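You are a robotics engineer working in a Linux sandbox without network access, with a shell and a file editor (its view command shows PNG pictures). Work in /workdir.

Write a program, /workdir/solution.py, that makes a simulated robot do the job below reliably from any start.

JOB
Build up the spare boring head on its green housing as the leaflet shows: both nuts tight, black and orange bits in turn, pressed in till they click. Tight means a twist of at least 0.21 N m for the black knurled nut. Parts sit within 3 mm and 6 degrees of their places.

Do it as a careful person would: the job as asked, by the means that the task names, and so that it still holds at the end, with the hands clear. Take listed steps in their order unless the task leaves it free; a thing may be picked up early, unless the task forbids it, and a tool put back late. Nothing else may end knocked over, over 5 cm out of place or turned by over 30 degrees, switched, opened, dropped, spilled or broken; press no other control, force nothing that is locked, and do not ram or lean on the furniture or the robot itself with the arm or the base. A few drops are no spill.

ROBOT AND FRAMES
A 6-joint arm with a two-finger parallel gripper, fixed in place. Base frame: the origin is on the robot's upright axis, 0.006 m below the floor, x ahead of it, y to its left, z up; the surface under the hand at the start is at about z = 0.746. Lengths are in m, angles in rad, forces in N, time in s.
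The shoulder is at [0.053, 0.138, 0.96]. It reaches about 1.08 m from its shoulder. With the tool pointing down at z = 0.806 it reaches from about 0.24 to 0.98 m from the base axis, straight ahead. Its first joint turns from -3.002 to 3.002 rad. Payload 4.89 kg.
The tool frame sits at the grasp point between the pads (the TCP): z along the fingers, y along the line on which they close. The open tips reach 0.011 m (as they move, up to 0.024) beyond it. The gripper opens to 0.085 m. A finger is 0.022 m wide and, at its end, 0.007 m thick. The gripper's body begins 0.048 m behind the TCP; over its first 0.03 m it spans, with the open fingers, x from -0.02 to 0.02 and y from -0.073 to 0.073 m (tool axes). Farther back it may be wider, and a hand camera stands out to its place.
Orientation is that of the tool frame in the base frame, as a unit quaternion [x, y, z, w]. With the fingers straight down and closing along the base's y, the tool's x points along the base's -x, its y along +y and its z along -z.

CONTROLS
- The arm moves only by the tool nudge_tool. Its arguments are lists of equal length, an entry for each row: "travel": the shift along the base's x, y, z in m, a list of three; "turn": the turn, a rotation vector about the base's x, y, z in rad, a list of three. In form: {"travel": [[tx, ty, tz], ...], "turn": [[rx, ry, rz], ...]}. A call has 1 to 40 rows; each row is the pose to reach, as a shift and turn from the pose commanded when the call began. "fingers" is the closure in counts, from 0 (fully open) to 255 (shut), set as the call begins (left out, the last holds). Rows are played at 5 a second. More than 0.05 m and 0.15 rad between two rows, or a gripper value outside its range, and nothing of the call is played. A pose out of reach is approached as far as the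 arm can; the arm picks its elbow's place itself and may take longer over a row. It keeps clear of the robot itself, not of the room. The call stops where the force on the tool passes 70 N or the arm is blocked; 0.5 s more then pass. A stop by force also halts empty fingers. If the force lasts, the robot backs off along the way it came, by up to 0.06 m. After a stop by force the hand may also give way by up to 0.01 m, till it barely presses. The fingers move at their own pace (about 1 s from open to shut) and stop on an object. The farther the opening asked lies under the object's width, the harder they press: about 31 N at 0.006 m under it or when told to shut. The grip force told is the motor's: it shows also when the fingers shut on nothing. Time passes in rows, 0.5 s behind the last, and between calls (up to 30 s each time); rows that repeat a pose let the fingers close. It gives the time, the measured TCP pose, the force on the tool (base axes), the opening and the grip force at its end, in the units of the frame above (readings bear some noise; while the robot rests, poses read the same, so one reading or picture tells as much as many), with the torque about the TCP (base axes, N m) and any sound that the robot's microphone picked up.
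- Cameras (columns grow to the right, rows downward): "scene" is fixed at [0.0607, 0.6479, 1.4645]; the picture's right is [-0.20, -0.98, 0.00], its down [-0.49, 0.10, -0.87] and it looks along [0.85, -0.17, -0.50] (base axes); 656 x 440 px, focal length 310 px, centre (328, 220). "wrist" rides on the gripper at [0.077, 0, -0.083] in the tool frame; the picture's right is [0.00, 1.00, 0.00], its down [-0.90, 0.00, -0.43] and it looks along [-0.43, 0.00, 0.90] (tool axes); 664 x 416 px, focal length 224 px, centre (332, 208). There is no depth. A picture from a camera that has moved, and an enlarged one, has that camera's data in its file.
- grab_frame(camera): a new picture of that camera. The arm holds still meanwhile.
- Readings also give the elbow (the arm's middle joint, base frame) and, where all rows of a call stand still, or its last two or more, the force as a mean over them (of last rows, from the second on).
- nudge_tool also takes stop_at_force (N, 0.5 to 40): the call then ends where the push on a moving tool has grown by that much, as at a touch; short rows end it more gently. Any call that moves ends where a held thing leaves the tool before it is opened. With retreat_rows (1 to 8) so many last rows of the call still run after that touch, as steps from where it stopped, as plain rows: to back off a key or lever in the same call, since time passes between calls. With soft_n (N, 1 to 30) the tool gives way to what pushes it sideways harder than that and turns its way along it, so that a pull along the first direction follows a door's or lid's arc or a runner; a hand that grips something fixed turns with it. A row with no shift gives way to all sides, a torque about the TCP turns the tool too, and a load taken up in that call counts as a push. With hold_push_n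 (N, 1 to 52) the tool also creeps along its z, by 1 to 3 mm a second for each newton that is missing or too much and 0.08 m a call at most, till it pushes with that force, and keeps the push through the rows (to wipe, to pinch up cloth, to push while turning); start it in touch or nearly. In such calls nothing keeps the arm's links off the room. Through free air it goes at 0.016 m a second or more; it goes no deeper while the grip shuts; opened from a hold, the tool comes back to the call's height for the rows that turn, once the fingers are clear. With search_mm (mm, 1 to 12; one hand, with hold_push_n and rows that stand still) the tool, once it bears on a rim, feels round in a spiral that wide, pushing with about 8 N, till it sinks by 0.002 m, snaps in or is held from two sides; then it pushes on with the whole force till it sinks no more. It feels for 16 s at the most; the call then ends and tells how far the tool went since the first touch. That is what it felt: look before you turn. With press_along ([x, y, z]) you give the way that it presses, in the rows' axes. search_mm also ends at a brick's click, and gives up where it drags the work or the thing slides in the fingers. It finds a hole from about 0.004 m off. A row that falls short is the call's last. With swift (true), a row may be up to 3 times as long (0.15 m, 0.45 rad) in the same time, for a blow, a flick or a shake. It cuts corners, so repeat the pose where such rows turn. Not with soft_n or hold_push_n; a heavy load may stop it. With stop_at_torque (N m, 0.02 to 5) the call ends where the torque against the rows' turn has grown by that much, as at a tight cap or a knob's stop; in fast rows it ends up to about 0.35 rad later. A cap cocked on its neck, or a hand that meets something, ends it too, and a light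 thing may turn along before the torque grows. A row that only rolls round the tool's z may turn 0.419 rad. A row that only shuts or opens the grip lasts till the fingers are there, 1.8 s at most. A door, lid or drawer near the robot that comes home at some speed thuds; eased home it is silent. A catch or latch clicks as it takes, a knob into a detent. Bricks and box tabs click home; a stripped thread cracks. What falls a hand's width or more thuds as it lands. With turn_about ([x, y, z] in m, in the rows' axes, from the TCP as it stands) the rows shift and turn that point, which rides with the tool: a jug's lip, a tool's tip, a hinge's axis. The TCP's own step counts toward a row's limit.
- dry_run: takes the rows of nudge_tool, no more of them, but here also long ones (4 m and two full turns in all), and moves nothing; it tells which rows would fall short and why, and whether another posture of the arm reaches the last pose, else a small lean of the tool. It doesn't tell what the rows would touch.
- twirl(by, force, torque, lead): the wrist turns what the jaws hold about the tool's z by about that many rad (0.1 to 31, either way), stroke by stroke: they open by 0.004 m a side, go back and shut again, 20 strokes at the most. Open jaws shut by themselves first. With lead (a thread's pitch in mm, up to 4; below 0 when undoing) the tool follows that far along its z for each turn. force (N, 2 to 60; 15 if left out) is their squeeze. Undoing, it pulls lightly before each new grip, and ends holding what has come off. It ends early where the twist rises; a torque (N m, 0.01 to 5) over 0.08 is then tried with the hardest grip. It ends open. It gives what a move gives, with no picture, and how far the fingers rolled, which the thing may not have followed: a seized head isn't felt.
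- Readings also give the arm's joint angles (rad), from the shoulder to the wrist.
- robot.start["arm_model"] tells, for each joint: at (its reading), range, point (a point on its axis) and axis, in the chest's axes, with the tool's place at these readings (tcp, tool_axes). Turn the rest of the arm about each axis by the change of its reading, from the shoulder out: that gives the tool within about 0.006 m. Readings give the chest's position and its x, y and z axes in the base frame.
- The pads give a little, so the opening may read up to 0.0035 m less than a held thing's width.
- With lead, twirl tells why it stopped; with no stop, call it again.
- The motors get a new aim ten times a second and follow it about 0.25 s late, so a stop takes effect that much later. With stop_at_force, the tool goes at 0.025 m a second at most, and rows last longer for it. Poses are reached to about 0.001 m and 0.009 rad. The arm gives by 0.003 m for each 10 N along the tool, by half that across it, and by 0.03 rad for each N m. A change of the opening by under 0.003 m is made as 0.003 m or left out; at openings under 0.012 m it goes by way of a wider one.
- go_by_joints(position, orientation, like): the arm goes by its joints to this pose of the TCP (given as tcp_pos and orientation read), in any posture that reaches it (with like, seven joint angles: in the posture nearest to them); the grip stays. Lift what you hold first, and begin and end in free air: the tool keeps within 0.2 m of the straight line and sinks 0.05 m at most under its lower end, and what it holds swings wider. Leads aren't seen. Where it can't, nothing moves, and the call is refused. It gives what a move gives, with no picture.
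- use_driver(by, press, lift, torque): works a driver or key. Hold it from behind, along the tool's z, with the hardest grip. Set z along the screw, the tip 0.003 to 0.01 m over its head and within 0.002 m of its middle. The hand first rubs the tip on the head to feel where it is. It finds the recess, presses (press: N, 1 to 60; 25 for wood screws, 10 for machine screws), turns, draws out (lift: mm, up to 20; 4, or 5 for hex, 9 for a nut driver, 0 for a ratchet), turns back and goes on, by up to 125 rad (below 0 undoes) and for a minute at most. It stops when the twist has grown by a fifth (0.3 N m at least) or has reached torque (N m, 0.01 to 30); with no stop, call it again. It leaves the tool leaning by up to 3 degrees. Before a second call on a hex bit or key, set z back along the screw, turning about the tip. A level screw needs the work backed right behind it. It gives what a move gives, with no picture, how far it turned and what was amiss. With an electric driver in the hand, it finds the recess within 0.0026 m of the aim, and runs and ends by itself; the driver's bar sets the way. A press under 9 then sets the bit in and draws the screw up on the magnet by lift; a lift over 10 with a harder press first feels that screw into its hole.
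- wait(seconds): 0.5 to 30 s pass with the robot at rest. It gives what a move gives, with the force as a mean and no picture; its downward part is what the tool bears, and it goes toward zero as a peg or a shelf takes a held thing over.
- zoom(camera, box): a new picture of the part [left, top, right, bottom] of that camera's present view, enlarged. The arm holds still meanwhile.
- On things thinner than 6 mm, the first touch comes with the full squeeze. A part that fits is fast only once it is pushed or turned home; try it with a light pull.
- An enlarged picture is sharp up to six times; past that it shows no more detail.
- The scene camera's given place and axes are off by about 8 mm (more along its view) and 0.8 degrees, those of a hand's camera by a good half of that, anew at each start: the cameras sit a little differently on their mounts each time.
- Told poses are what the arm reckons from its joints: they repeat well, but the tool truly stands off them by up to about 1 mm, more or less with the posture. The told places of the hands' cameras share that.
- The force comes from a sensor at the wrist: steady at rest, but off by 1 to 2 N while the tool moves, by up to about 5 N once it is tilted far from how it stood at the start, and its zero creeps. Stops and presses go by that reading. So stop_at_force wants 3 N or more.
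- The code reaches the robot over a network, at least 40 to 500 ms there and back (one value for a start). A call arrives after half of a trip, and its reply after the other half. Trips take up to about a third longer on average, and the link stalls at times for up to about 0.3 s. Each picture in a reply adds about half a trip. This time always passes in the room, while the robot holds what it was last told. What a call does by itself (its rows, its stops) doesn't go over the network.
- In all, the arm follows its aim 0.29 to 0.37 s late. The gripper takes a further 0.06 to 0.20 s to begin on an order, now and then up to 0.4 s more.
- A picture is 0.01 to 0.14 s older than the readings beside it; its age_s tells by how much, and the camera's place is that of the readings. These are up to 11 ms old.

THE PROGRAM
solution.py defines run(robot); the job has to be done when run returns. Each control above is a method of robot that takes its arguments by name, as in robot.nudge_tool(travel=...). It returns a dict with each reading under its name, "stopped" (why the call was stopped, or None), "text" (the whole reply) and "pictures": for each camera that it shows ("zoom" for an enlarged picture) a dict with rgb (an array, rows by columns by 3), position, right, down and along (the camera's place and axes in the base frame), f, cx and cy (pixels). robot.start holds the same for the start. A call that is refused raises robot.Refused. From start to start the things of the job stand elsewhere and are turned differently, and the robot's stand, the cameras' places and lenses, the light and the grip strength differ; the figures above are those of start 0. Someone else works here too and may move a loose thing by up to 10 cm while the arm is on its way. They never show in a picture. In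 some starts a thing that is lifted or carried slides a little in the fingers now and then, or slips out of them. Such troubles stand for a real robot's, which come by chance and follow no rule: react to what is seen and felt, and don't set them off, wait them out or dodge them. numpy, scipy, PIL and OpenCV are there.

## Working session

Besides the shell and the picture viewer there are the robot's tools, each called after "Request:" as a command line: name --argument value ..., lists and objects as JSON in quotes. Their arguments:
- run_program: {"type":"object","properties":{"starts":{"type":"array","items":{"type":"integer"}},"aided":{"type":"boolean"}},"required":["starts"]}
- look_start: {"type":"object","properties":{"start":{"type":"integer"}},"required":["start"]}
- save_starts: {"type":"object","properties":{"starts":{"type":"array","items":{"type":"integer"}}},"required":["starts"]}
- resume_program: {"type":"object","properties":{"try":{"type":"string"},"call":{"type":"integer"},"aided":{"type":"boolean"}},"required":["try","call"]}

Start 0 reads:
time: 0.0
tcp_pos: [0.5378, 0.1583, 1.0475]
orientation: [0.0, 1.0, 0.002, 0.0]
ft_force: [0.0, 0.0, 0.0]
ft_torque: [0.0, 0.0, 0.0]
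width: 0.0852
grasp_force: 0.0
joint angles: [0.049, 0.01, 0.0, 1.806, 1.817, 1.567, 0.049]
elbow: [0.0641, 0.0069, 1.385]
chest position: [0.0, 0.0, 0.96]
chest axes: [[1.0, -0.0002, 0.0], [0.0002, 1.0, 0.0], [0.0, 0.0, 1.0]]
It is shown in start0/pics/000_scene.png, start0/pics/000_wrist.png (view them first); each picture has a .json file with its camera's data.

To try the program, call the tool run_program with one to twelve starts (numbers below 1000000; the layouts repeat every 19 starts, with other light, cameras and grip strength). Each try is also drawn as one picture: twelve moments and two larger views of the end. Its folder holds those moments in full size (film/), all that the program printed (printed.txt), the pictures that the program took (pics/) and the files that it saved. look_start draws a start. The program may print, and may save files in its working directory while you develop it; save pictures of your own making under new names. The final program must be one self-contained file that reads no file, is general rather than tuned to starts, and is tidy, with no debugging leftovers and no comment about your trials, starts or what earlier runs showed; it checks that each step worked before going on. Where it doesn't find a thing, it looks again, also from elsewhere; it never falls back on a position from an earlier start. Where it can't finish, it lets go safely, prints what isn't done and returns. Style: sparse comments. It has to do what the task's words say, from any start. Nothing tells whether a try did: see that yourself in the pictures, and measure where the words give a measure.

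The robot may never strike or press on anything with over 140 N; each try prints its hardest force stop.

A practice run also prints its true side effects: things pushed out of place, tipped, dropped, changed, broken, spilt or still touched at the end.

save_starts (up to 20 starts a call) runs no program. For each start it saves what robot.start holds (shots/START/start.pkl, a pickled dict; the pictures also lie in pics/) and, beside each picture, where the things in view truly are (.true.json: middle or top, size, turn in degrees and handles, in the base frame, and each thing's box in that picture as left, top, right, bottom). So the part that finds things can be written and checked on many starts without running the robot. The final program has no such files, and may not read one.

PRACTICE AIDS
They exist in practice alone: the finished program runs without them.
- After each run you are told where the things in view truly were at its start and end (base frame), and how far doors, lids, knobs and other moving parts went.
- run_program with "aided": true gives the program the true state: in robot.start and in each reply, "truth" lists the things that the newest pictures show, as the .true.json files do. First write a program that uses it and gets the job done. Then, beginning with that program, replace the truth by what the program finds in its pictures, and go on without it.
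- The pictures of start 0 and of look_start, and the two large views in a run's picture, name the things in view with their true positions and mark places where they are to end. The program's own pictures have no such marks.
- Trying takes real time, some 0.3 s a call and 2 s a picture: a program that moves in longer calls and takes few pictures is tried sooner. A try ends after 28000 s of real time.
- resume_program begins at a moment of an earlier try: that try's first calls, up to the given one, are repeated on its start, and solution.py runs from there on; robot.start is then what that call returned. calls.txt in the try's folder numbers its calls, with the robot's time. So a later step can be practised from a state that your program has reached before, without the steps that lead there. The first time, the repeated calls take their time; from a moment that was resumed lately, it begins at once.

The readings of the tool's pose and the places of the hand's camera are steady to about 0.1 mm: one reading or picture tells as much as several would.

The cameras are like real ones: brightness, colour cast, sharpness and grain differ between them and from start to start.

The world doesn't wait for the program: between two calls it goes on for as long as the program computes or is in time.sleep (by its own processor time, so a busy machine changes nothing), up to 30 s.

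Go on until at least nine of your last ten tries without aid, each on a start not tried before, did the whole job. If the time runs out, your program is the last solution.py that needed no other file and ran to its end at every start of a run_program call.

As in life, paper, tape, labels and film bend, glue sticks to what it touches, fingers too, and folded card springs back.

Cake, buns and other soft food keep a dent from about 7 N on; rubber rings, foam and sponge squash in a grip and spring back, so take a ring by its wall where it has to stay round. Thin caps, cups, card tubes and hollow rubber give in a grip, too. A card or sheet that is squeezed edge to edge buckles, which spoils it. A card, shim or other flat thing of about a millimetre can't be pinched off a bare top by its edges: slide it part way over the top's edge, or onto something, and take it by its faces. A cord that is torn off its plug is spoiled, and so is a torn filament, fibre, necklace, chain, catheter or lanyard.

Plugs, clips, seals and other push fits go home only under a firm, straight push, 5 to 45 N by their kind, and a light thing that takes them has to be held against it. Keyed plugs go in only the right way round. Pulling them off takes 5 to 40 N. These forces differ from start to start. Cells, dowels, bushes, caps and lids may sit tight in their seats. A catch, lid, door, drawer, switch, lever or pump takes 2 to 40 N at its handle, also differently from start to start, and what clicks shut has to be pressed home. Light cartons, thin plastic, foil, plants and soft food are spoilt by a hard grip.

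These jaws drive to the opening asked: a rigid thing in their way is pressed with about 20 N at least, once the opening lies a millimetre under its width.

```bash
cd /workdir && ls -laR . | head -50 && cat start0/pics/*.json; nproc; free -g; python3 -c "import cv2, scipy, numpy; print(cv2.__version__, scipy.__version__, numpy.__version__)"
```

```text
.:
total 16
drwxr-xr-x  4 agent agent 4096 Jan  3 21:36 .
drwxr-xr-x 22 root  root  4096 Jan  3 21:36 ..
drwxr-xr-x  2 agent agent 4096 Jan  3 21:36 pics
drwxr-xr-x  3 agent agent 4096 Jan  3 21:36 start0

./pics:
total 8
drwxr-xr-x 2 agent agent 4096 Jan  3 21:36 .
drwxr-xr-x 4 agent agent 4096 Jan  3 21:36 ..

./start0:
total 12
drwxr-xr-x 3 agent agent 4096 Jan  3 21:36 .
drwxr-xr-x 4 agent agent 4096 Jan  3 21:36 ..
drwxr-xr-x 2 agent agent 4096 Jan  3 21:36 pics

./start0/pics:
total 848
drwxr-xr-x 2 agent agent   4096 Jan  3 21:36 .
drwxr-xr-x 3 agent agent   4096 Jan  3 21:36 ..
-rw-r--r-- 1 agent agent    199 Jan  1  1970 000_scene.json
-rw-r--r-- 1 agent agent 411637 Jan  1  1970 000_scene.png
-rw-r--r-- 1 agent agent    193 Jan  1  1970 000_wrist.json
-rw-r--r-- 1 agent agent 435719 Jan  1  1970 000_wrist.png
{"position": [0.0607, 0.6479, 1.4645], "right": [-0.1954, -0.9807, 0.0], "down": [-0.4888, 0.0974, -0.8669], "along": [0.8502, -0.1694, -0.4985], "f": 310.4, "cx": 328.0, "cy": 220.0, "age_s": 0.119}{"position": [0.4604, 0.1595, 1.1317], "right": [0.0017, 1.0, 0.0025], "down": [0.902, -0.0025, 0.4317], "along": [0.4317, 0.0015, -0.902], "f": 224.3, "cx": 332.0, "cy": 208.0, "age_s": 0.035}2
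               total        used        free      shared  buff/cache   available
Mem:               3           0           3           0           0           3
Swap:              0           0           0
4.12.0 1.16.1 2.3.5
```

View /workdir/start0/pics/000_scene.png

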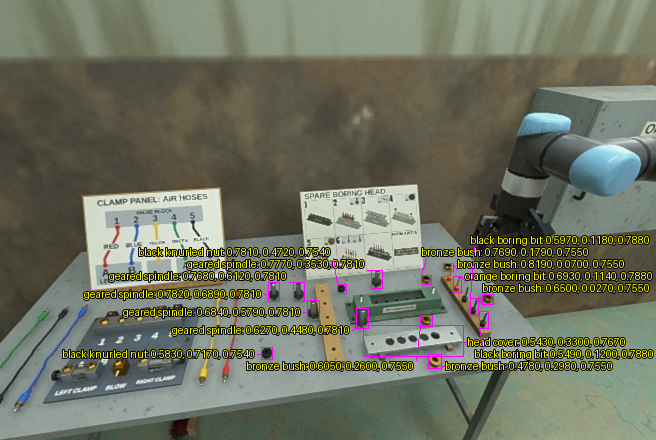

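View /workdir/start0/pics/000_wrist.png

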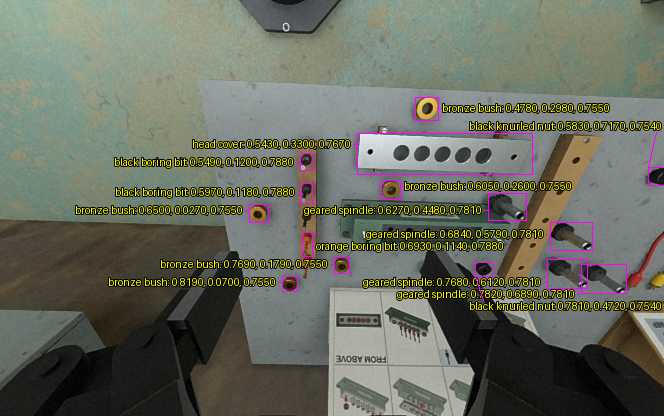

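Request:
save_starts --starts '[0,1,2,3,4,5,6,7,8,9,10,11,12,13,14,15,16,17,18]'

```text
shots/0: start.pkl, pics/000_scene.true.json, pics/000_wrist.true.json
shots/1: start.pkl, pics/000_scene.true.json, pics/000_wrist.true.json
shots/2: start.pkl, pics/000_scene.true.json, pics/000_wrist.true.json
shots/3: start.pkl, pics/000_scene.true.json, pics/000_wrist.true.json
shots/4: start.pkl, pics/000_scene.true.json, pics/000_wrist.true.json
shots/5: start.pkl, pics/000_scene.true.json, pics/000_wrist.true.json
shots/6: start.pkl, pics/000_scene.true.json, pics/000_wrist.true.json
shots/7: start.pkl, pics/000_scene.true.json, pics/000_wrist.true.json
shots/8: start.pkl, pics/000_scene.true.json, pics/000_wrist.true.json
shots/9: start.pkl, pics/000_scene.true.json, pics/000_wrist.true.json
shots/10: start.pkl, pics/000_scene.true.json, pics/000_wrist.true.json
shots/11: start.pkl, pics/000_scene.true.json, pics/000_wrist.true.json
shots/12: start.pkl, pics/000_scene.true.json, pics/000_wrist.true.json
shots/13: start.pkl, pics/000_scene.true.json, pics/000_wrist.true.json
shots/14: start.pkl, pics/000_scene.true.json, pics/000_wrist.true.json
shots/15: start.pkl, pics/000_scene.true.json, pics/000_wrist.true.json
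shots/16: start.pkl, pics/000_scene.true.json, pics/000_wrist.true.json
shots/17: start.pkl, pics/000_scene.true.json, pics/000_wrist.true.json
shots/18: start.pkl, pics/000_scene.true.json, pics/000_wrist.true.json
```

```bash
cd /workdir && ls -R shots | head -30; cat shots/0/pics/*.true.json; python3 -c "
import pickle
d=pickle.load(open('shots/0/start.pkl','rb'))
for k,v in d.items():
    if k!='pictures': print(k,v)
"
```

```text
shots:
0
1
10
11
12
13
14
15
16
17
18
2
3
4
5
6
7
8
9

shots/0:
pics
start.pkl

shots/0/pics:
000_scene.json
000_scene.png
000_scene.true.json
000_wrist.json
{"time_s": 0.0, "things": [{"name": "geared spindle", "centre": [0.768, 0.612, 0.781], "size": [0.031, 0.031, 0.07], "yaw": -112.0, "tilt": 0, "foot_top_z": [0.746, 0.816], "box": [293, 282, 304, 301]}, {"name": "geared spindle", "centre": [0.777, 0.353, 0.781], "size": [0.031, 0.031, 0.07], "yaw": -75.0, "tilt": 0, "foot_top_z": [0.746, 0.816], "box": [371, 270, 382, 288]}, {"name": "geared spindle", "centre": [0.627, 0.448, 0.781], "size": [0.031, 0.031, 0.07], "yaw": -87.0, "tilt": 0, "foot_top_z": [0.746, 0.816], "box": [356, 308, 368, 328]}, {"name": "geared spindle", "centre": [0.782, 0.689, 0.781], "size": [0.031, 0.031, 0.07], "yaw": -92.0, "tilt": 0, "foot_top_z": [0.746, 0.816], "box": [268, 282, 279, 301]}, {"name": "geared spindle", "centre": [0.684, 0.579, 0.781], "size": [0.031, 0.031, 0.07], "yaw": 43.0, "tilt": 0, "foot_top_z": [0.746, 0.816], "box": [307, 300, 319, 319]}, {"name": "head cover", "centre": [0.543, 0.33, 0.767], "size": [0.26, 0.052, 0.01], "yaw": -92.0, "tilt": 0, "foot_top_z": [0.762, 0.772], "box": [363, 325, 463, 356]}, {"name": "bronze bush", "centre": [0.819, 0.07, 0.755], "size": [0.03, 0.03, 0.018], "yaw": 64.0, "tilt": 0, "foot_top_z": [0.746,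 0.764], "box": [443, 263, 453, 271]}, {"name": "bronze bush", "centre": [0.478, 0.298, 0.755], "size": [0.03, 0.03, 0.018], "yaw": -97.0, "tilt": 0, "foot_top_z": [0.746, 0.764], "box": [428, 354, 441, 368]}, {"name": "bronze bush", "centre": [0.65, 0.027, 0.755], "size": [0.03, 0.03, 0.018], "yaw": 51.0, "tilt": 0, "foot_top_z": [0.746, 0.764], "box": [482, 294, 493, 304]}, {"name": "bronze bush", "centre": [0.605, 0.26, 0.755], "size": [0.03, 0.03, 0.018], "yaw": 92.0, "tilt": 0, "foot_top_z": [0.746, 0.764], "box": [420, 315, 432, 326]}, {"name": "bronze bush", "centre": [0.769, 0.179, 0.755], "size": [0.03, 0.03, 0.018], "yaw": -158.0, "tilt": 0, "foot_top_z": [0.746, 0.764], "box": [421, 275, 431, 284]}, {"name": "black knurled nut", "centre": [0.583, 0.717, 0.754], "size": [0.028, 0.028, 0.017], "yaw": 152.0, "tilt": 0, "foot_top_z": [0.746, 0.763], "box": [261, 347, 272, 359]}, {"name": "black knurled nut", "centre": [0.781, 0.472, 0.754], "size": [0.028, 0.028, 0.017], "yaw": -73.0, "tilt": 0, "foot_top_z": [0.746, 0.763], "box": [337, 284, 346, 293]}, {"name": "black boring bit", "centre": [0.549, 0.12, 0.788], "size": [0.016, 0.016, 0.074], "yaw": -92.0, "tilt": 0, "foot_top_z": [0.751, 0.825], "box": [479, 311, 488, 328]}, {"name": "orange boring bit", "centre": [0.693, 0.114, 0.788], "size": [0.016, 0.016, 0.074], "yaw": -92.0, "tilt": 0, "foot_top_z": [0.751, 0.825], "box": [453, 276, 461, 292]}, {"name": "black boring bit", "centre": [0.597, 0.118, 0.788], "size": [0.016, 0.016, 0.074], "yaw": -92.0, "tilt": 0, "foot_top_z": [0.751, 0.825], "box": [470, 298, 478, 315]}]}{"time_s": 0.0, "things": [{"name": "geared spindle", "centre": [0.768, 0.612, 0.781], "size": [0.031, 0.031, 0.07], "yaw": -112.0, "tilt": 0, "foot_top_z": [0.746, 0.816], "box": [547, 259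, 587, 288]}, {"name": "geared spindle", "centre": [0.777, 0.353, 0.781], "size": [0.031, 0.031, 0.07], "yaw": -75.0, "tilt": 0, "foot_top_z": [0.746, 0.816]}, {"name": "geared spindle", "centre": [0.627, 0.448, 0.781], "size": [0.031, 0.031, 0.07], "yaw": -87.0, "tilt": 0, "foot_top_z": [0.746, 0.816], "box": [488, 193, 526, 220]}, {"name": "geared spindle", "centre": [0.782, 0.689, 0.781], "size": [0.031, 0.031, 0.07], "yaw": -92.0, "tilt": 0, "foot_top_z": [0.746, 0.816], "box": [581, 264, 626, 293]}, {"name": "geared spindle", "centre": [0.684, 0.579, 0.781], "size": [0.031, 0.031, 0.07], "yaw": 43.0, "tilt": 0, "foot_top_z": [0.746, 0.816], "box": [550, 222, 592, 250]}, {"name": "head cover", "centre": [0.543, 0.33, 0.767], "size": [0.26, 0.052, 0.01], "yaw": -92.0, "tilt": 0, "foot_top_z": [0.762, 0.772], "box": [357, 133, 532, 174]}, {"name": "bronze bush", "centre": [0.819, 0.07, 0.755], "size": [0.03, 0.03, 0.018], "yaw": 64.0, "tilt": 0, "foot_top_z": [0.746, 0.764], "box": [282, 276, 297, 291]}, {"name": "bronze bush", "centre": [0.478, 0.298, 0.755], "size": [0.03, 0.03, 0.018], "yaw": -97.0, "tilt": 0, "foot_top_z": [0.746, 0.764], "box": [415, 97, 438, 120]}, {"name": "bronze bush", "centre": [0.65, 0.027, 0.755], "size": [0.03, 0.03, 0.018], "yaw": 51.0, "tilt": 0, "foot_top_z": [0.746, 0.764], "box": [249, 204, 268, 222]}, {"name": "bronze bush", "centre": [0.605, 0.26, 0.755], "size": [0.03, 0.03, 0.018], "yaw": 92.0, "tilt": 0, "foot_top_z": [0.746, 0.764], "box": [381, 180, 400, 199]}, {"name": "bronze bush", "centre": [0.769, 0.179, 0.755], "size": [0.03, 0.03, 0.018], "yaw": -158.0, "tilt": 0, "foot_top_z": [0.746, 0.764], "box": [334, 257, 349, 273]}, {"name": "black knurled nut", "centre": [0.583, 0.717, 0.754], "size": [0.028, 0.028, 0.017], "yaw":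 152.0, "tilt": 0, "foot_top_z": [0.746, 0.763], "box": [648, 167, 664, 185]}, {"name": "black knurled nut", "centre": [0.781, 0.472, 0.754], "size": [0.028, 0.028, 0.017], "yaw": -73.0, "tilt": 0, "foot_top_z": [0.746, 0.763], "box": [475, 262, 492, 276]}, {"name": "black boring bit", "centre": [0.549, 0.12, 0.788], "size": [0.016, 0.016, 0.074], "yaw": -92.0, "tilt": 0, "foot_top_z": [0.751, 0.825], "box": [300, 153, 312, 170]}, {"name": "orange boring bit", "centre": [0.693, 0.114, 0.788], "size": [0.016, 0.016, 0.074], "yaw": -92.0, "tilt": 0, "foot_top_z": [0.751, 0.825], "box": [302, 232, 312, 256]}, {"name": "black boring bit", "centre": [0.597, 0.118, 0.788], "size": [0.016, 0.016, 0.074], "yaw": -92.0, "tilt": 0, "foot_top_z": [0.751, 0.825], "box": [301, 183, 312, 203]}]}stopped None
text time: 0.0
tcp_pos: [0.5378, 0.1583, 1.0475]
orientation: [0.0, 1.0, 0.002, 0.0]
ft_force: [0.0, 0.0, 0.0]
ft_torque: [0.0, 0.0, 0.0]
width: 0.0852
grasp_force: 0.0
joint angles: [0.049, 0.01, 0.0, 1.806, 1.817, 1.567, 0.049]
elbow: [0.0641, 0.0069, 1.385]
chest position: [0.0, 0.0, 0.96]
chest axes: [[1.0, -0.0002, 0.0], [0.0002, 1.0, 0.0], [0.0, 0.0, 1.0]]
time 0.0
tcp_pos [0.5378, 0.1583, 1.0475]
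orientation [0.0, 1.0, 0.002, 0.0]
ft_force [0.0, 0.0, 0.0]
ft_torque [0.0, 0.0, 0.0]
width 0.0852
grasp_force 0.0
joint angles [0.049, 0.01, 0.0, 1.806, 1.817, 1.567, 0.049]
elbow [0.0641, 0.0069, 1.385]
chest position [0.0, 0.0, 0.96]
chest axes [[1.0, -0.0002, 0.0], [0.0002, 1.0, 0.0], [0.0, 0.0, 1.0]]
arm_model {'at': [0.04939, 0.011, 0.0, 1.80572, 1.81636, 1.56765, 0.04922], 'range': [[-2.96706, 2.96706], [-1.65806, 1.95477], [0.0, 0.0], [0.03491, 2.86234], [-1.15192, 4.76475], [-2.96706, 2.96706], [-3.05433, 3.05433]], 'point': [[0.06, 0.0, 0.0], [0.0532, 0.1378, 0.0], [0.0532, 0.1378, 0.0], [0.0644, 0.0072, 0.425], [0.4441, 0.026, 0.3295], [0.4378, 0.1528, 0.3295], [0.5377, 0.1581, 0.2295]], 'axis': [[0.0, 0.0, 1.0], [-0.0494, 0.9988, 0.0], [0.0, 0.0, 0.0], [-0.0494, 0.9988, 0.0], [0.0494, -0.9988, 0.0], [-0.9988, -0.0494, 0.0004], [-0.0005, 0.0031, -1.0]], 'slides': [False, False, False, False, False, False, False], 'tcp': [0.5376, 0.1585, 0.0874], 'tool_axes': [[-1.0, -0.0001, 0.0005], [-0.0001, 1.0, 0.0031], [-0.0005, 0.0031, -1.0]]}
```

```bash
cd /workdir && cat > solution.py <<'E'
def run(robot):
    print(robot.start.get('truth'))
    robot.zoom(camera='scene', box=[295,178,430,272])
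    robot.zoom(camera='scene', box=[300,190,365,235])
    robot.zoom(camera='scene', box=[358,190,423,235])
    robot.zoom(camera='scene', box=[300,228,365,273])
    robot.zoom(camera='scene', box=[358,228,423,273])
    robot.zoom(camera='wrist', box=[320,110,540,250])
    robot.zoom(camera='wrist', box=[320,280,540,416])
    robot.zoom(camera='scene', box=[330,255,500,370])
E
python3 - <<'E'
import pickle, numpy as np
from PIL import Image
W=Image.new('RGB',(656*3,440*4))
for i in range(12):
    d=pickle.load(open(f'/workdir/shots/{i}/start.pkl','rb'))
    W.paste(Image.fromarray(d['pictures']['scene']['rgb']),((i%3)*656,(i//3)*440))
W.save('/workdir/a.png')
for i in range(19):
    d=pickle.load(open(f'/workdir/shots/{i}/start.pkl','rb'))
    print(i,d['tcp_pos'],d['orientation'],d['joint angles'],d['chest position'],[ (k,np.round(v,3).tolist()) for k,v in d['pictures']['scene'].items() if k in('position','along','f')], d['pictures']['wrist']['f'], d['pictures']['wrist']['rgb'].shape, d['pictures']['scene']['rgb'].shape)
E
```

```text
0 [0.5378, 0.1583, 1.0475] [0.0, 1.0, 0.002, 0.0] [0.049, 0.01, 0.0, 1.806, 1.817, 1.567, 0.049] [0.0, 0.0, 0.96] [('position', [0.061, 0.648, 1.464]), ('along', [0.85, -0.169, -0.498]), ('f', 310.4)] 224.3 (416, 664, 3) (440, 656, 3)
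1 [0.3675, 0.2575, 1.112] [0.001, 1.0, -0.001, -0.001] [0.358, -0.271, 0.0, 1.88, 1.609, 1.571, 0.358] [-0.0001, -0.0001, 0.9598] [('position', [0.399, 0.645, 1.464]), ('along', [-0.074, -0.449, -0.89]), ('f', 228.6)] 224.3 (416, 664, 3) (440, 656, 3)
2 [0.58, 0.0713, 1.1015] [0.0, 1.0, 0.0, 0.001] [-0.122, 0.04, 0.0, 1.635, 1.677, 1.569, -0.122] [-0.0, 0.0002, 0.96] [('position', [0.225, -0.493, 1.467]), ('along', [0.443, 0.651, -0.616]), ('f', 292.7)] 224.3 (416, 664, 3) (440, 656, 3)
3 [0.3109, 0.4687, 1.0953] [0.0, 1.0, 0.0, 0.0] [0.826, 0.059, 0.0, 1.632, 1.691, 1.571, 0.826] [-0.0, 0.0, 0.9599] [('position', [0.4, 0.648, 1.451]), ('along', [-0.021, -0.241, -0.97]), ('f', 313.8)] 224.3 (416, 664, 3) (440, 656, 3)
4 [0.3359, 0.5013, 1.006] [0.0, 1.0, 0.0, 0.0] [0.831, 0.202, 0.0, 1.702, 1.906, 1.571, 0.831] [0.0002, -0.0, 0.9601] [('position', [0.402, 0.649, 1.449]), ('along', [0.205, -0.108, -0.973]), ('f', 263.1)] 224.3 (416, 664, 3) (440, 656, 3)
5 [0.5426, 0.1407, 1.1089] [0.0, 1.0, 0.0, 0.0] [0.014, -0.014, 0.0, 1.672, 1.658, 1.571, 0.014] [0.0, 0.0, 0.9599] [('position', [0.227, 0.5, 1.461]), ('along', [0.643, -0.014, -0.766]), ('f', 340.9)] 224.3 (416, 664, 3) (440, 656, 3)
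6 [0.5439, 0.1361, 1.077] [0.0, 1.0, 0.0, 0.0] [0.005, -0.005, 0.0, 1.745, 1.74, 1.571, 0.005] [0.0, -0.0, 0.96] [('position', [0.227, -0.646, 1.458]), ('along', [0.656, 0.427, -0.623]), ('f', 326.4)] 224.3 (416, 664, 3) (440, 656, 3)
7 [0.4582, 0.4015, 1.0259] [0.0, 1.0, 0.0, 0.0] [0.55, 0.175, 0.0, 1.682, 1.857, 1.571, 0.55] [0.0, 0.0002, 0.9599] [('position', [0.227, -0.646, 1.305]), ('along', [0.708, 0.414, -0.572]), ('f', 272.2)] 224.3 (416, 664, 3) (440, 656, 3)
8 [0.4149, 0.212, 1.1001] [0.0, 1.0, 0.0, 0.001] [0.208, -0.237, 0.0, 1.888, 1.651, 1.571, 0.208] [-0.0001, 0.0, 0.9601] [('position', [0.221, -0.642, 1.457]), ('along', [0.073, 0.754, -0.652]), ('f', 334.0)] 224.3 (416, 664, 3) (440, 656, 3)
9 [0.2594, 0.4753, 1.0546] [0.001, 1.0, 0.002, 0.001] [0.911, 0.035, 0.0, 1.763, 1.801, 1.571, 0.911] [-0.0002, 0.0001, 0.9602] [('position', [0.402, 0.648, 1.449]), ('along', [0.184, -0.216, -0.959]), ('f', 268.4)] 224.3 (416, 664, 3) (440, 656, 3)
10 [0.3819, 0.3762, 1.032] [0.001, 1.0, 0.0, 0.0] [0.59, 0.002, 0.0, 1.857, 1.859, 1.571, 0.592] [0.0001, 0.0, 0.9601] [('position', [0.404, -0.494, 1.467]), ('along', [0.397, 0.551, -0.734]), ('f', 302.7)] 224.3 (416, 664, 3) (440, 656, 3)
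11 [0.3783, 0.2119, 1.031] [0.0, 1.0, 0.0, 0.0] [0.229, -0.293, 0.0, 2.105, 1.813, 1.571, 0.229] [-0.0001, 0.0001, 0.96] [('position', [0.224, -0.643, 1.461]), ('along', [0.375, 0.625, -0.685]), ('f', 326.9)] 224.3 (416, 664, 3) (440, 656, 3)
12 [0.5521, 0.0982, 1.0659] [0.001, 1.0, 0.0, 0.0] [-0.073, -0.003, 0.0, 1.772, 1.768, 1.571, -0.072] [0.0002, -0.0, 0.96] [('position', [0.056, 0.649, 1.457]), ('along', [0.592, -0.089, -0.801]), ('f', 285.1)] 224.3 (416, 664, 3) (440, 656, 3)
13 [0.5648, 0.1635, 1.028] [0.0, 1.0, 0.0, -0.001] [0.058, 0.091, 0.0, 1.773, 1.862, 1.571, 0.058] [-0.0, -0.0001, 0.96] [('position', [0.22, -0.494, 1.459]), ('along', [-0.021, 0.562, -0.827]), ('f', 262.2)] 224.3 (416, 664, 3) (440, 656, 3)
14 [0.4888, 0.3223, 1.0185] [0.0, 1.0, 0.0, -0.001] [0.393, 0.11, 0.0, 1.777, 1.885, 1.571, 0.393] [-0.0001, -0.0, 0.96] [('position', [0.057, 0.498, 1.304]), ('along', [0.645, -0.183, -0.742]), ('f', 301.6)] 224.3 (416, 664, 3) (440, 656, 3)
15 [0.5528, -0.0929, 1.1015] [0.0, 1.0, 0.0, 0.0] [-0.457, -0.016, 0.0, 1.693, 1.677, 1.571, -0.457] [-0.0001, 0.0002, 0.9602] [('position', [0.226, 0.496, 1.461]), ('along', [0.612, -0.331, -0.718]), ('f', 320.7)] 224.3 (416, 664, 3) (440, 656, 3)
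16 [0.3701, 0.2654, 1.0645] [0.0, 1.0, 0.001, 0.0] [0.374, -0.239, 0.0, 1.979, 1.74, 1.569, 0.374] [0.0001, 0.0001, 0.96] [('position', [0.22, -0.492, 1.295]), ('along', [-0.031, 0.8, -0.6]), ('f', 250.7)] 224.3 (416, 664, 3) (440, 656, 3)
17 [0.5599, -0.0253, 1.0525] [0.0, 1.0, 0.001, 0.0] [-0.323, 0.002, 0.0, 1.801, 1.803, 1.571, -0.323] [-0.0001, 0.0001, 0.96] [('position', [0.059, 0.65, 1.467]), ('along', [0.902, -0.005, -0.432]), ('f', 239.0)] 224.3 (416, 664, 3) (440, 656, 3)
18 [0.4517, 0.3412, 1.0609] [0.0, 1.0, 0.0, 0.0] [0.456, 0.044, 0.0, 1.738, 1.78, 1.571, 0.456] [0.0001, 0.0001, 0.9599] [('position', [0.223, -0.492, 1.3]), ('along', [0.314, 0.772, -0.553]), ('f', 265.3)] 224.3 (416, 664, 3) (440, 656, 3)
```

Request:
run_program --starts '[0]' --aided true

```text
start 0: the program ran to its end; ended at 1 s after 8 calls; force stops 0; side effects: none; picture: runs/002_start0/film.png
truly, at the start (base frame, m): geared spindle middle [0.768, 0.612, 0.781], turned -112.0 degrees; geared spindle middle [0.777, 0.353, 0.781], turned -75.0 degrees; geared spindle middle [0.627, 0.448, 0.781], turned -87.0 degrees; geared spindle middle [0.782, 0.689, 0.781], turned -92.0 degrees; geared spindle middle [0.684, 0.579, 0.781], turned 43.0 degrees; head cover middle [0.543, 0.33, 0.767], turned -92.0 degrees; bronze bush middle [0.819, 0.07, 0.755], turned 64.0 degrees; bronze bush middle [0.478, 0.298, 0.755], turned -97.0 degrees; bronze bush middle [0.65, 0.027, 0.755], turned 51.0 degrees; bronze bush middle [0.605, 0.26, 0.755], turned 92.0 degrees; bronze bush middle [0.769, 0.179, 0.755], turned -158.0 degrees; black knurled nut middle [0.583, 0.717, 0.754], turned 152.0 degrees; black knurled nut middle [0.781, 0.472, 0.754], turned -73.0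 degrees; black boring bit middle [0.549, 0.12, 0.788], turned -92.0 degrees; orange boring bit middle [0.693, 0.114, 0.788], turned -92.0 degrees; black boring bit middle [0.597, 0.118, 0.788], turned -92.0 degrees
truly, at the end (base frame, m): geared spindle middle [0.768, 0.612, 0.781], turned -112.0 degrees; geared spindle middle [0.777, 0.353, 0.781], turned -75.0 degrees; geared spindle middle [0.627, 0.448, 0.781], turned -87.0 degrees; geared spindle middle [0.782, 0.689, 0.781], turned -92.0 degrees; geared spindle middle [0.684, 0.579, 0.781], turned 43.0 degrees; head cover middle [0.543, 0.33, 0.767], turned -92.0 degrees; bronze bush middle [0.819, 0.07, 0.755], turned 64.0 degrees; bronze bush middle [0.478, 0.298, 0.755], turned -97.0 degrees; bronze bush middle [0.65, 0.027, 0.755], turned 51.0 degrees; bronze bush middle [0.605, 0.26, 0.755], turned 92.0 degrees; bronze bush middle [0.769, 0.179, 0.755], turned -158.0 degrees; black knurled nut middle [0.583, 0.717, 0.754], turned 152.0 degrees; black knurled nut middle [0.781, 0.472, 0.754], turned -73.0 degrees; black boring bit middle [0.549, 0.12, 0.788], turned -92.0 degrees; orange boring bit middle [0.693, 0.114, 0.788], turned -92.0 degrees; black boring bit middle [0.597, 0.118, 0.788], turned -92.0 degrees
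[{'name': 'geared spindle', 'centre': [0.768, 0.612, 0.781], 'size': [0.031, 0.031, 0.07], 'yaw': -112.0, 'tilt': 0, 'foot_top_z': [0.746, 0.816]}, {'name': 'geared spindle', 'centre': [0.777, 0.353, 0.781], 'size': [0.031, 0.031, 0.07], 'yaw': -75.0, 'tilt': 0, 'foot_top_z': [0.746, 0.816]}, {'name': 'geared spindle', 'centre': [0.627, 0.448, 0.781], 'size': [0.031, 0.031, 0.07], 'yaw': -87.0, 'tilt': 0, 'foot_top_z': [0.746, 0.816]}, {'name': 'geared spindle', 'centre': [0.782, 0.689, 0.781], 'size': [0.031, 0.031, 0.07], 'yaw': -92.0, 'tilt': 0, 'foot_top_z': [0.746, 0.816]}, {'name': 'geared spindle', 'centre': [0.684, 0.579, 0.781], 'size': [0.031, 0.031, 0.07], 'yaw': 43.0, 'tilt': 0, 'foot_top_z': [0.746, 0.816]}, {'name': 'head cover', 'centre': [0.543, 0.33, 0.767], 'size': [0.26, 0.052, 0.01], 'yaw': -92.0, 'tilt': 0, 'foot_top_z': [0.762, 0.772]}, {'name': 'bronze bush', 'centre': [0.819, 0.07, 0.755], 'size': [0.03, 0.03, 0.018], 'yaw': 64.0, 'tilt': 0, 'foot_top_z': [0.746, 0.764]}, {'name': 'bronze bush', 'centre': [0.478, 0.298, 0.755], 'size': [0.03, 0.03, 0.018], 'yaw': -97.0, 'tilt': 0, 'foot_top_z': [0.746, 0.764]}, {'name': 'bronze bush', 'centre': [0.65, 0.027, 0.755], 'size': [0.03, 0.03, 0.018], 'yaw': 51.0, 'tilt': 0, 'foot_top_z': [0.746, 0.764]}, {'name': 'bronze bush', 'centre': [0.605, 0.26, 0.755], 'size': [0.03, 0.03, 0.018], 'yaw': 92.0, 'tilt': 0, 'foot_top_z': [0.746, 0.764]}, {'name': 'bronze bush', 'centre': [0.769, 0.179, 0.755], 'size': [0.03, 0.03, 0.018], 'yaw': -158.0, 'tilt': 0, 'foot_top_z': [0.746, 0.764]}, {'name': 'black knurled nut', 'centre': [0.583, 0.717, 0.754], 'size': [0.028, 0.028, 0.017], 'yaw': 152.0, 'tilt': 0, 'foot_top_z': [0.746, 0.763]}, {'name': 'black knurled nut', 'centre': [0.781, 0.472, 0.754], 'size': [0.028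, 0.028, 0.017], 'yaw': -73.0, 'tilt': 0, 'foot_top_z': [0.746, 0.763]}, {'name': 'black boring bit', 'centre': [0.549, 0.12, 0.788], 'size': [0.016, 0.016, 0.074], 'yaw': -92.0, 'tilt': 0, 'foot_top_z': [0.751, 0.825]}, {'name': 'orange boring bit', 'centre': [0.693, 0.114, 0.788], 'size': [0.016, 0.016, 0.074], 'yaw': -92.0, 'tilt': 0, 'foot_top_z': [0.751, 0.825]}, {'name': 'black boring bit', 'centre': [0.597, 0.118, 0.788], 'size': [0.016, 0.016, 0.074], 'yaw': -92.0, 'tilt': 0, 'foot_top_z': [0.751, 0.825]}]
```

View /workdir/a.png

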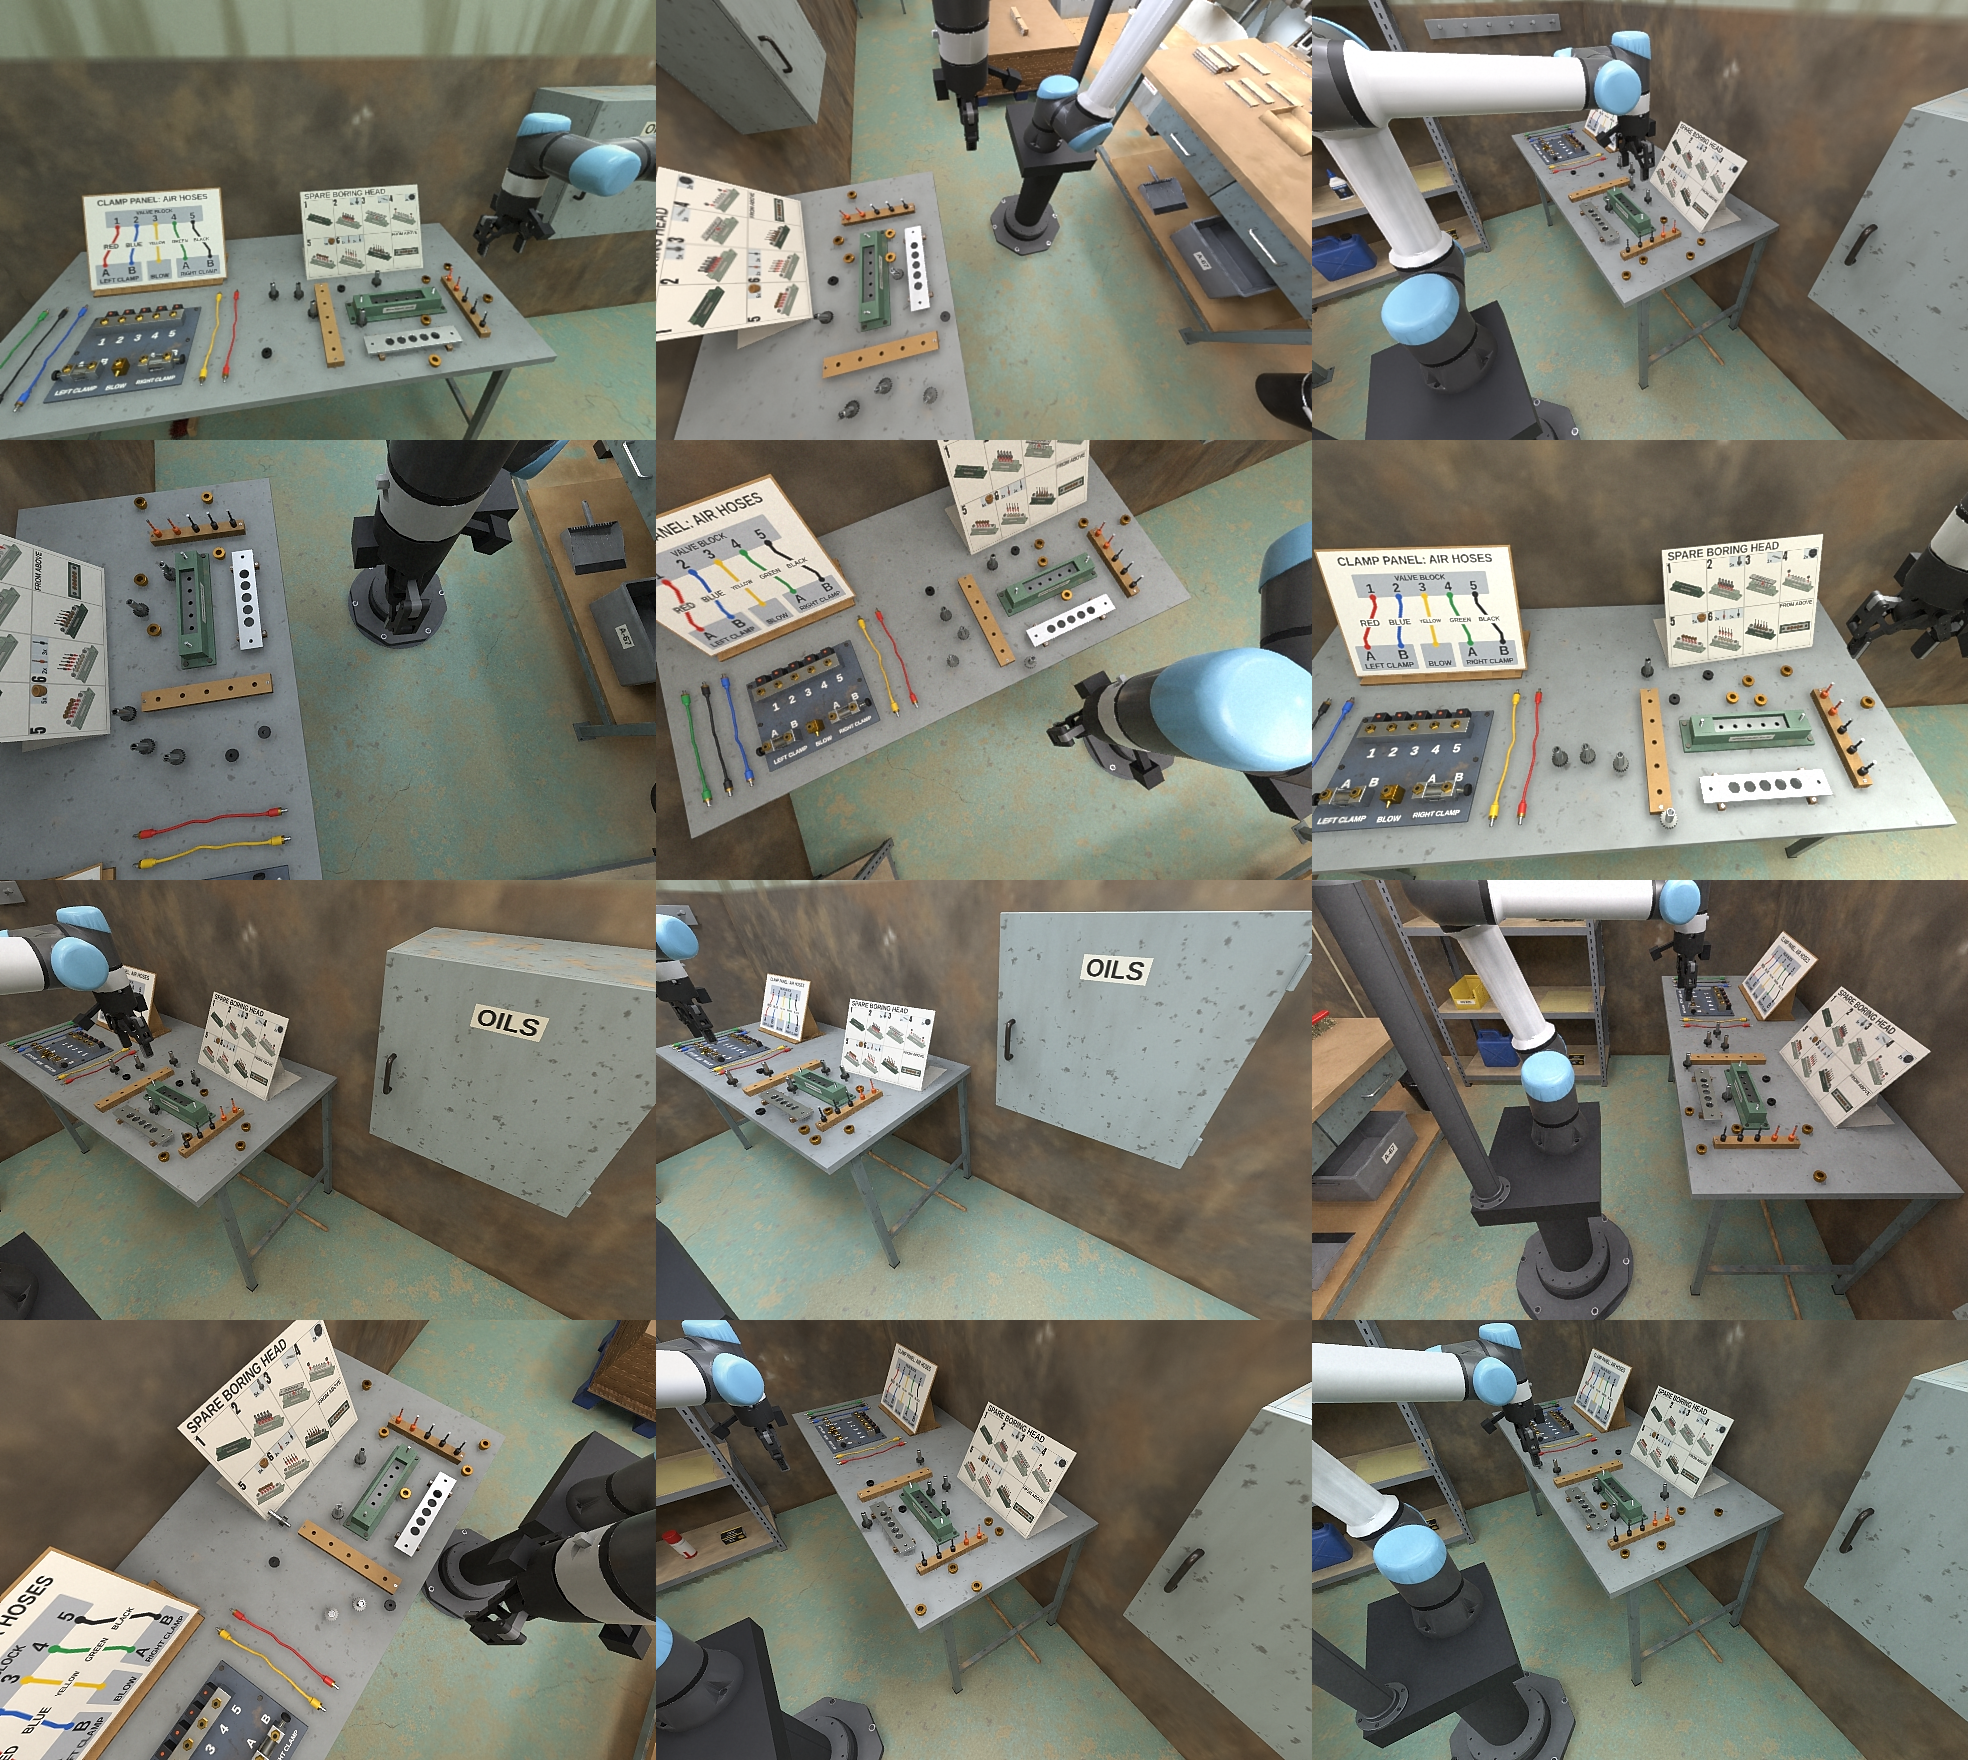

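```bash
cd /workdir && ls runs/002_start0 runs/002_start0/pics; cat runs/002_start0/calls.txt; cat runs/002_start0/pics/001*.json; python3 -c "
from PIL import Image; import glob
for f in sorted(glob.glob('runs/002_start0/pics/*.png')): print(f, Image.open(f).size)"
```

```text
runs/002_start0:
calls.txt
film
film.png
pics
printed.txt
solution.py

runs/002_start0/pics:
000_scene.json
000_scene.png
000_wrist.json
000_wrist.png
001_zoom.json
001_zoom.png
002_zoom.json
002_zoom.png
003_zoom.json
003_zoom.png
004_zoom.json
004_zoom.png
005_zoom.json
005_zoom.png
006_zoom.json
006_zoom.png
007_zoom.json
007_zoom.png
008_zoom.json
008_zoom.png
1 0.1 s zoom
2 0.2 s zoom
3 0.3 s zoom
4 0.4 s zoom
5 0.5 s zoom
6 0.7 s zoom
7 0.8 s zoom
8 0.9 s zoom
{"position": [0.0607, 0.6479, 1.4645], "right": [-0.1954, -0.9807, 0.0], "down": [-0.4888, 0.0974, -0.8669], "along": [0.8502, -0.1694, -0.4985], "f": 1452.9, "cx": 166.5, "cy": 196.6, "age_s": 0.102}runs/002_start0/pics/000_scene.png (656, 440)
runs/002_start0/pics/000_wrist.png (664, 416)
runs/002_start0/pics/001_zoom.png (656, 440)
runs/002_start0/pics/002_zoom.png (656, 440)
runs/002_start0/pics/003_zoom.png (656, 440)
runs/002_start0/pics/004_zoom.png (656, 440)
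runs/002_start0/pics/005_zoom.png (656, 440)
runs/002_start0/pics/006_zoom.png (664, 416)
runs/002_start0/pics/007_zoom.png (664, 416)
runs/002_start0/pics/008_zoom.png (656, 440)
```

```bash
cd /workdir && cat > mont.py <<'E'
import sys
from PIL import Image, ImageDraw
def mont(files,out,cols=2,scale=1.0):
    ims=[Image.open(f).convert('RGB') for f in files]
    w=int(max(i.size[0] for i in ims)*scale);h=int(max(i.size[1] for i in ims)*scale)
    rows=(len(ims)+cols-1)//cols
    W=Image.new('RGB',(w*cols,h*rows))
    for k,(i,f) in enumerate(zip(ims,files)):
        i=i.resize((int(i.size[0]*scale),int(i.size[1]*scale)),Image.LANCZOS)
        ImageDraw.Draw(i).text((3,3),'/'.join(f.split('/')[-3:]),fill=(255,255,0))
        W.paste(i,((k%cols)*w,(k//cols)*h))
    W.save(out)
if __name__=='__main__':
    mont(sys.argv[4:],sys.argv[1],int(sys.argv[2]),float(sys.argv[3]))
E
python3 mont.py a.png 2 1 runs/002_start0/pics/00[1-8]_zoom.png
```

```text
(no output)
```

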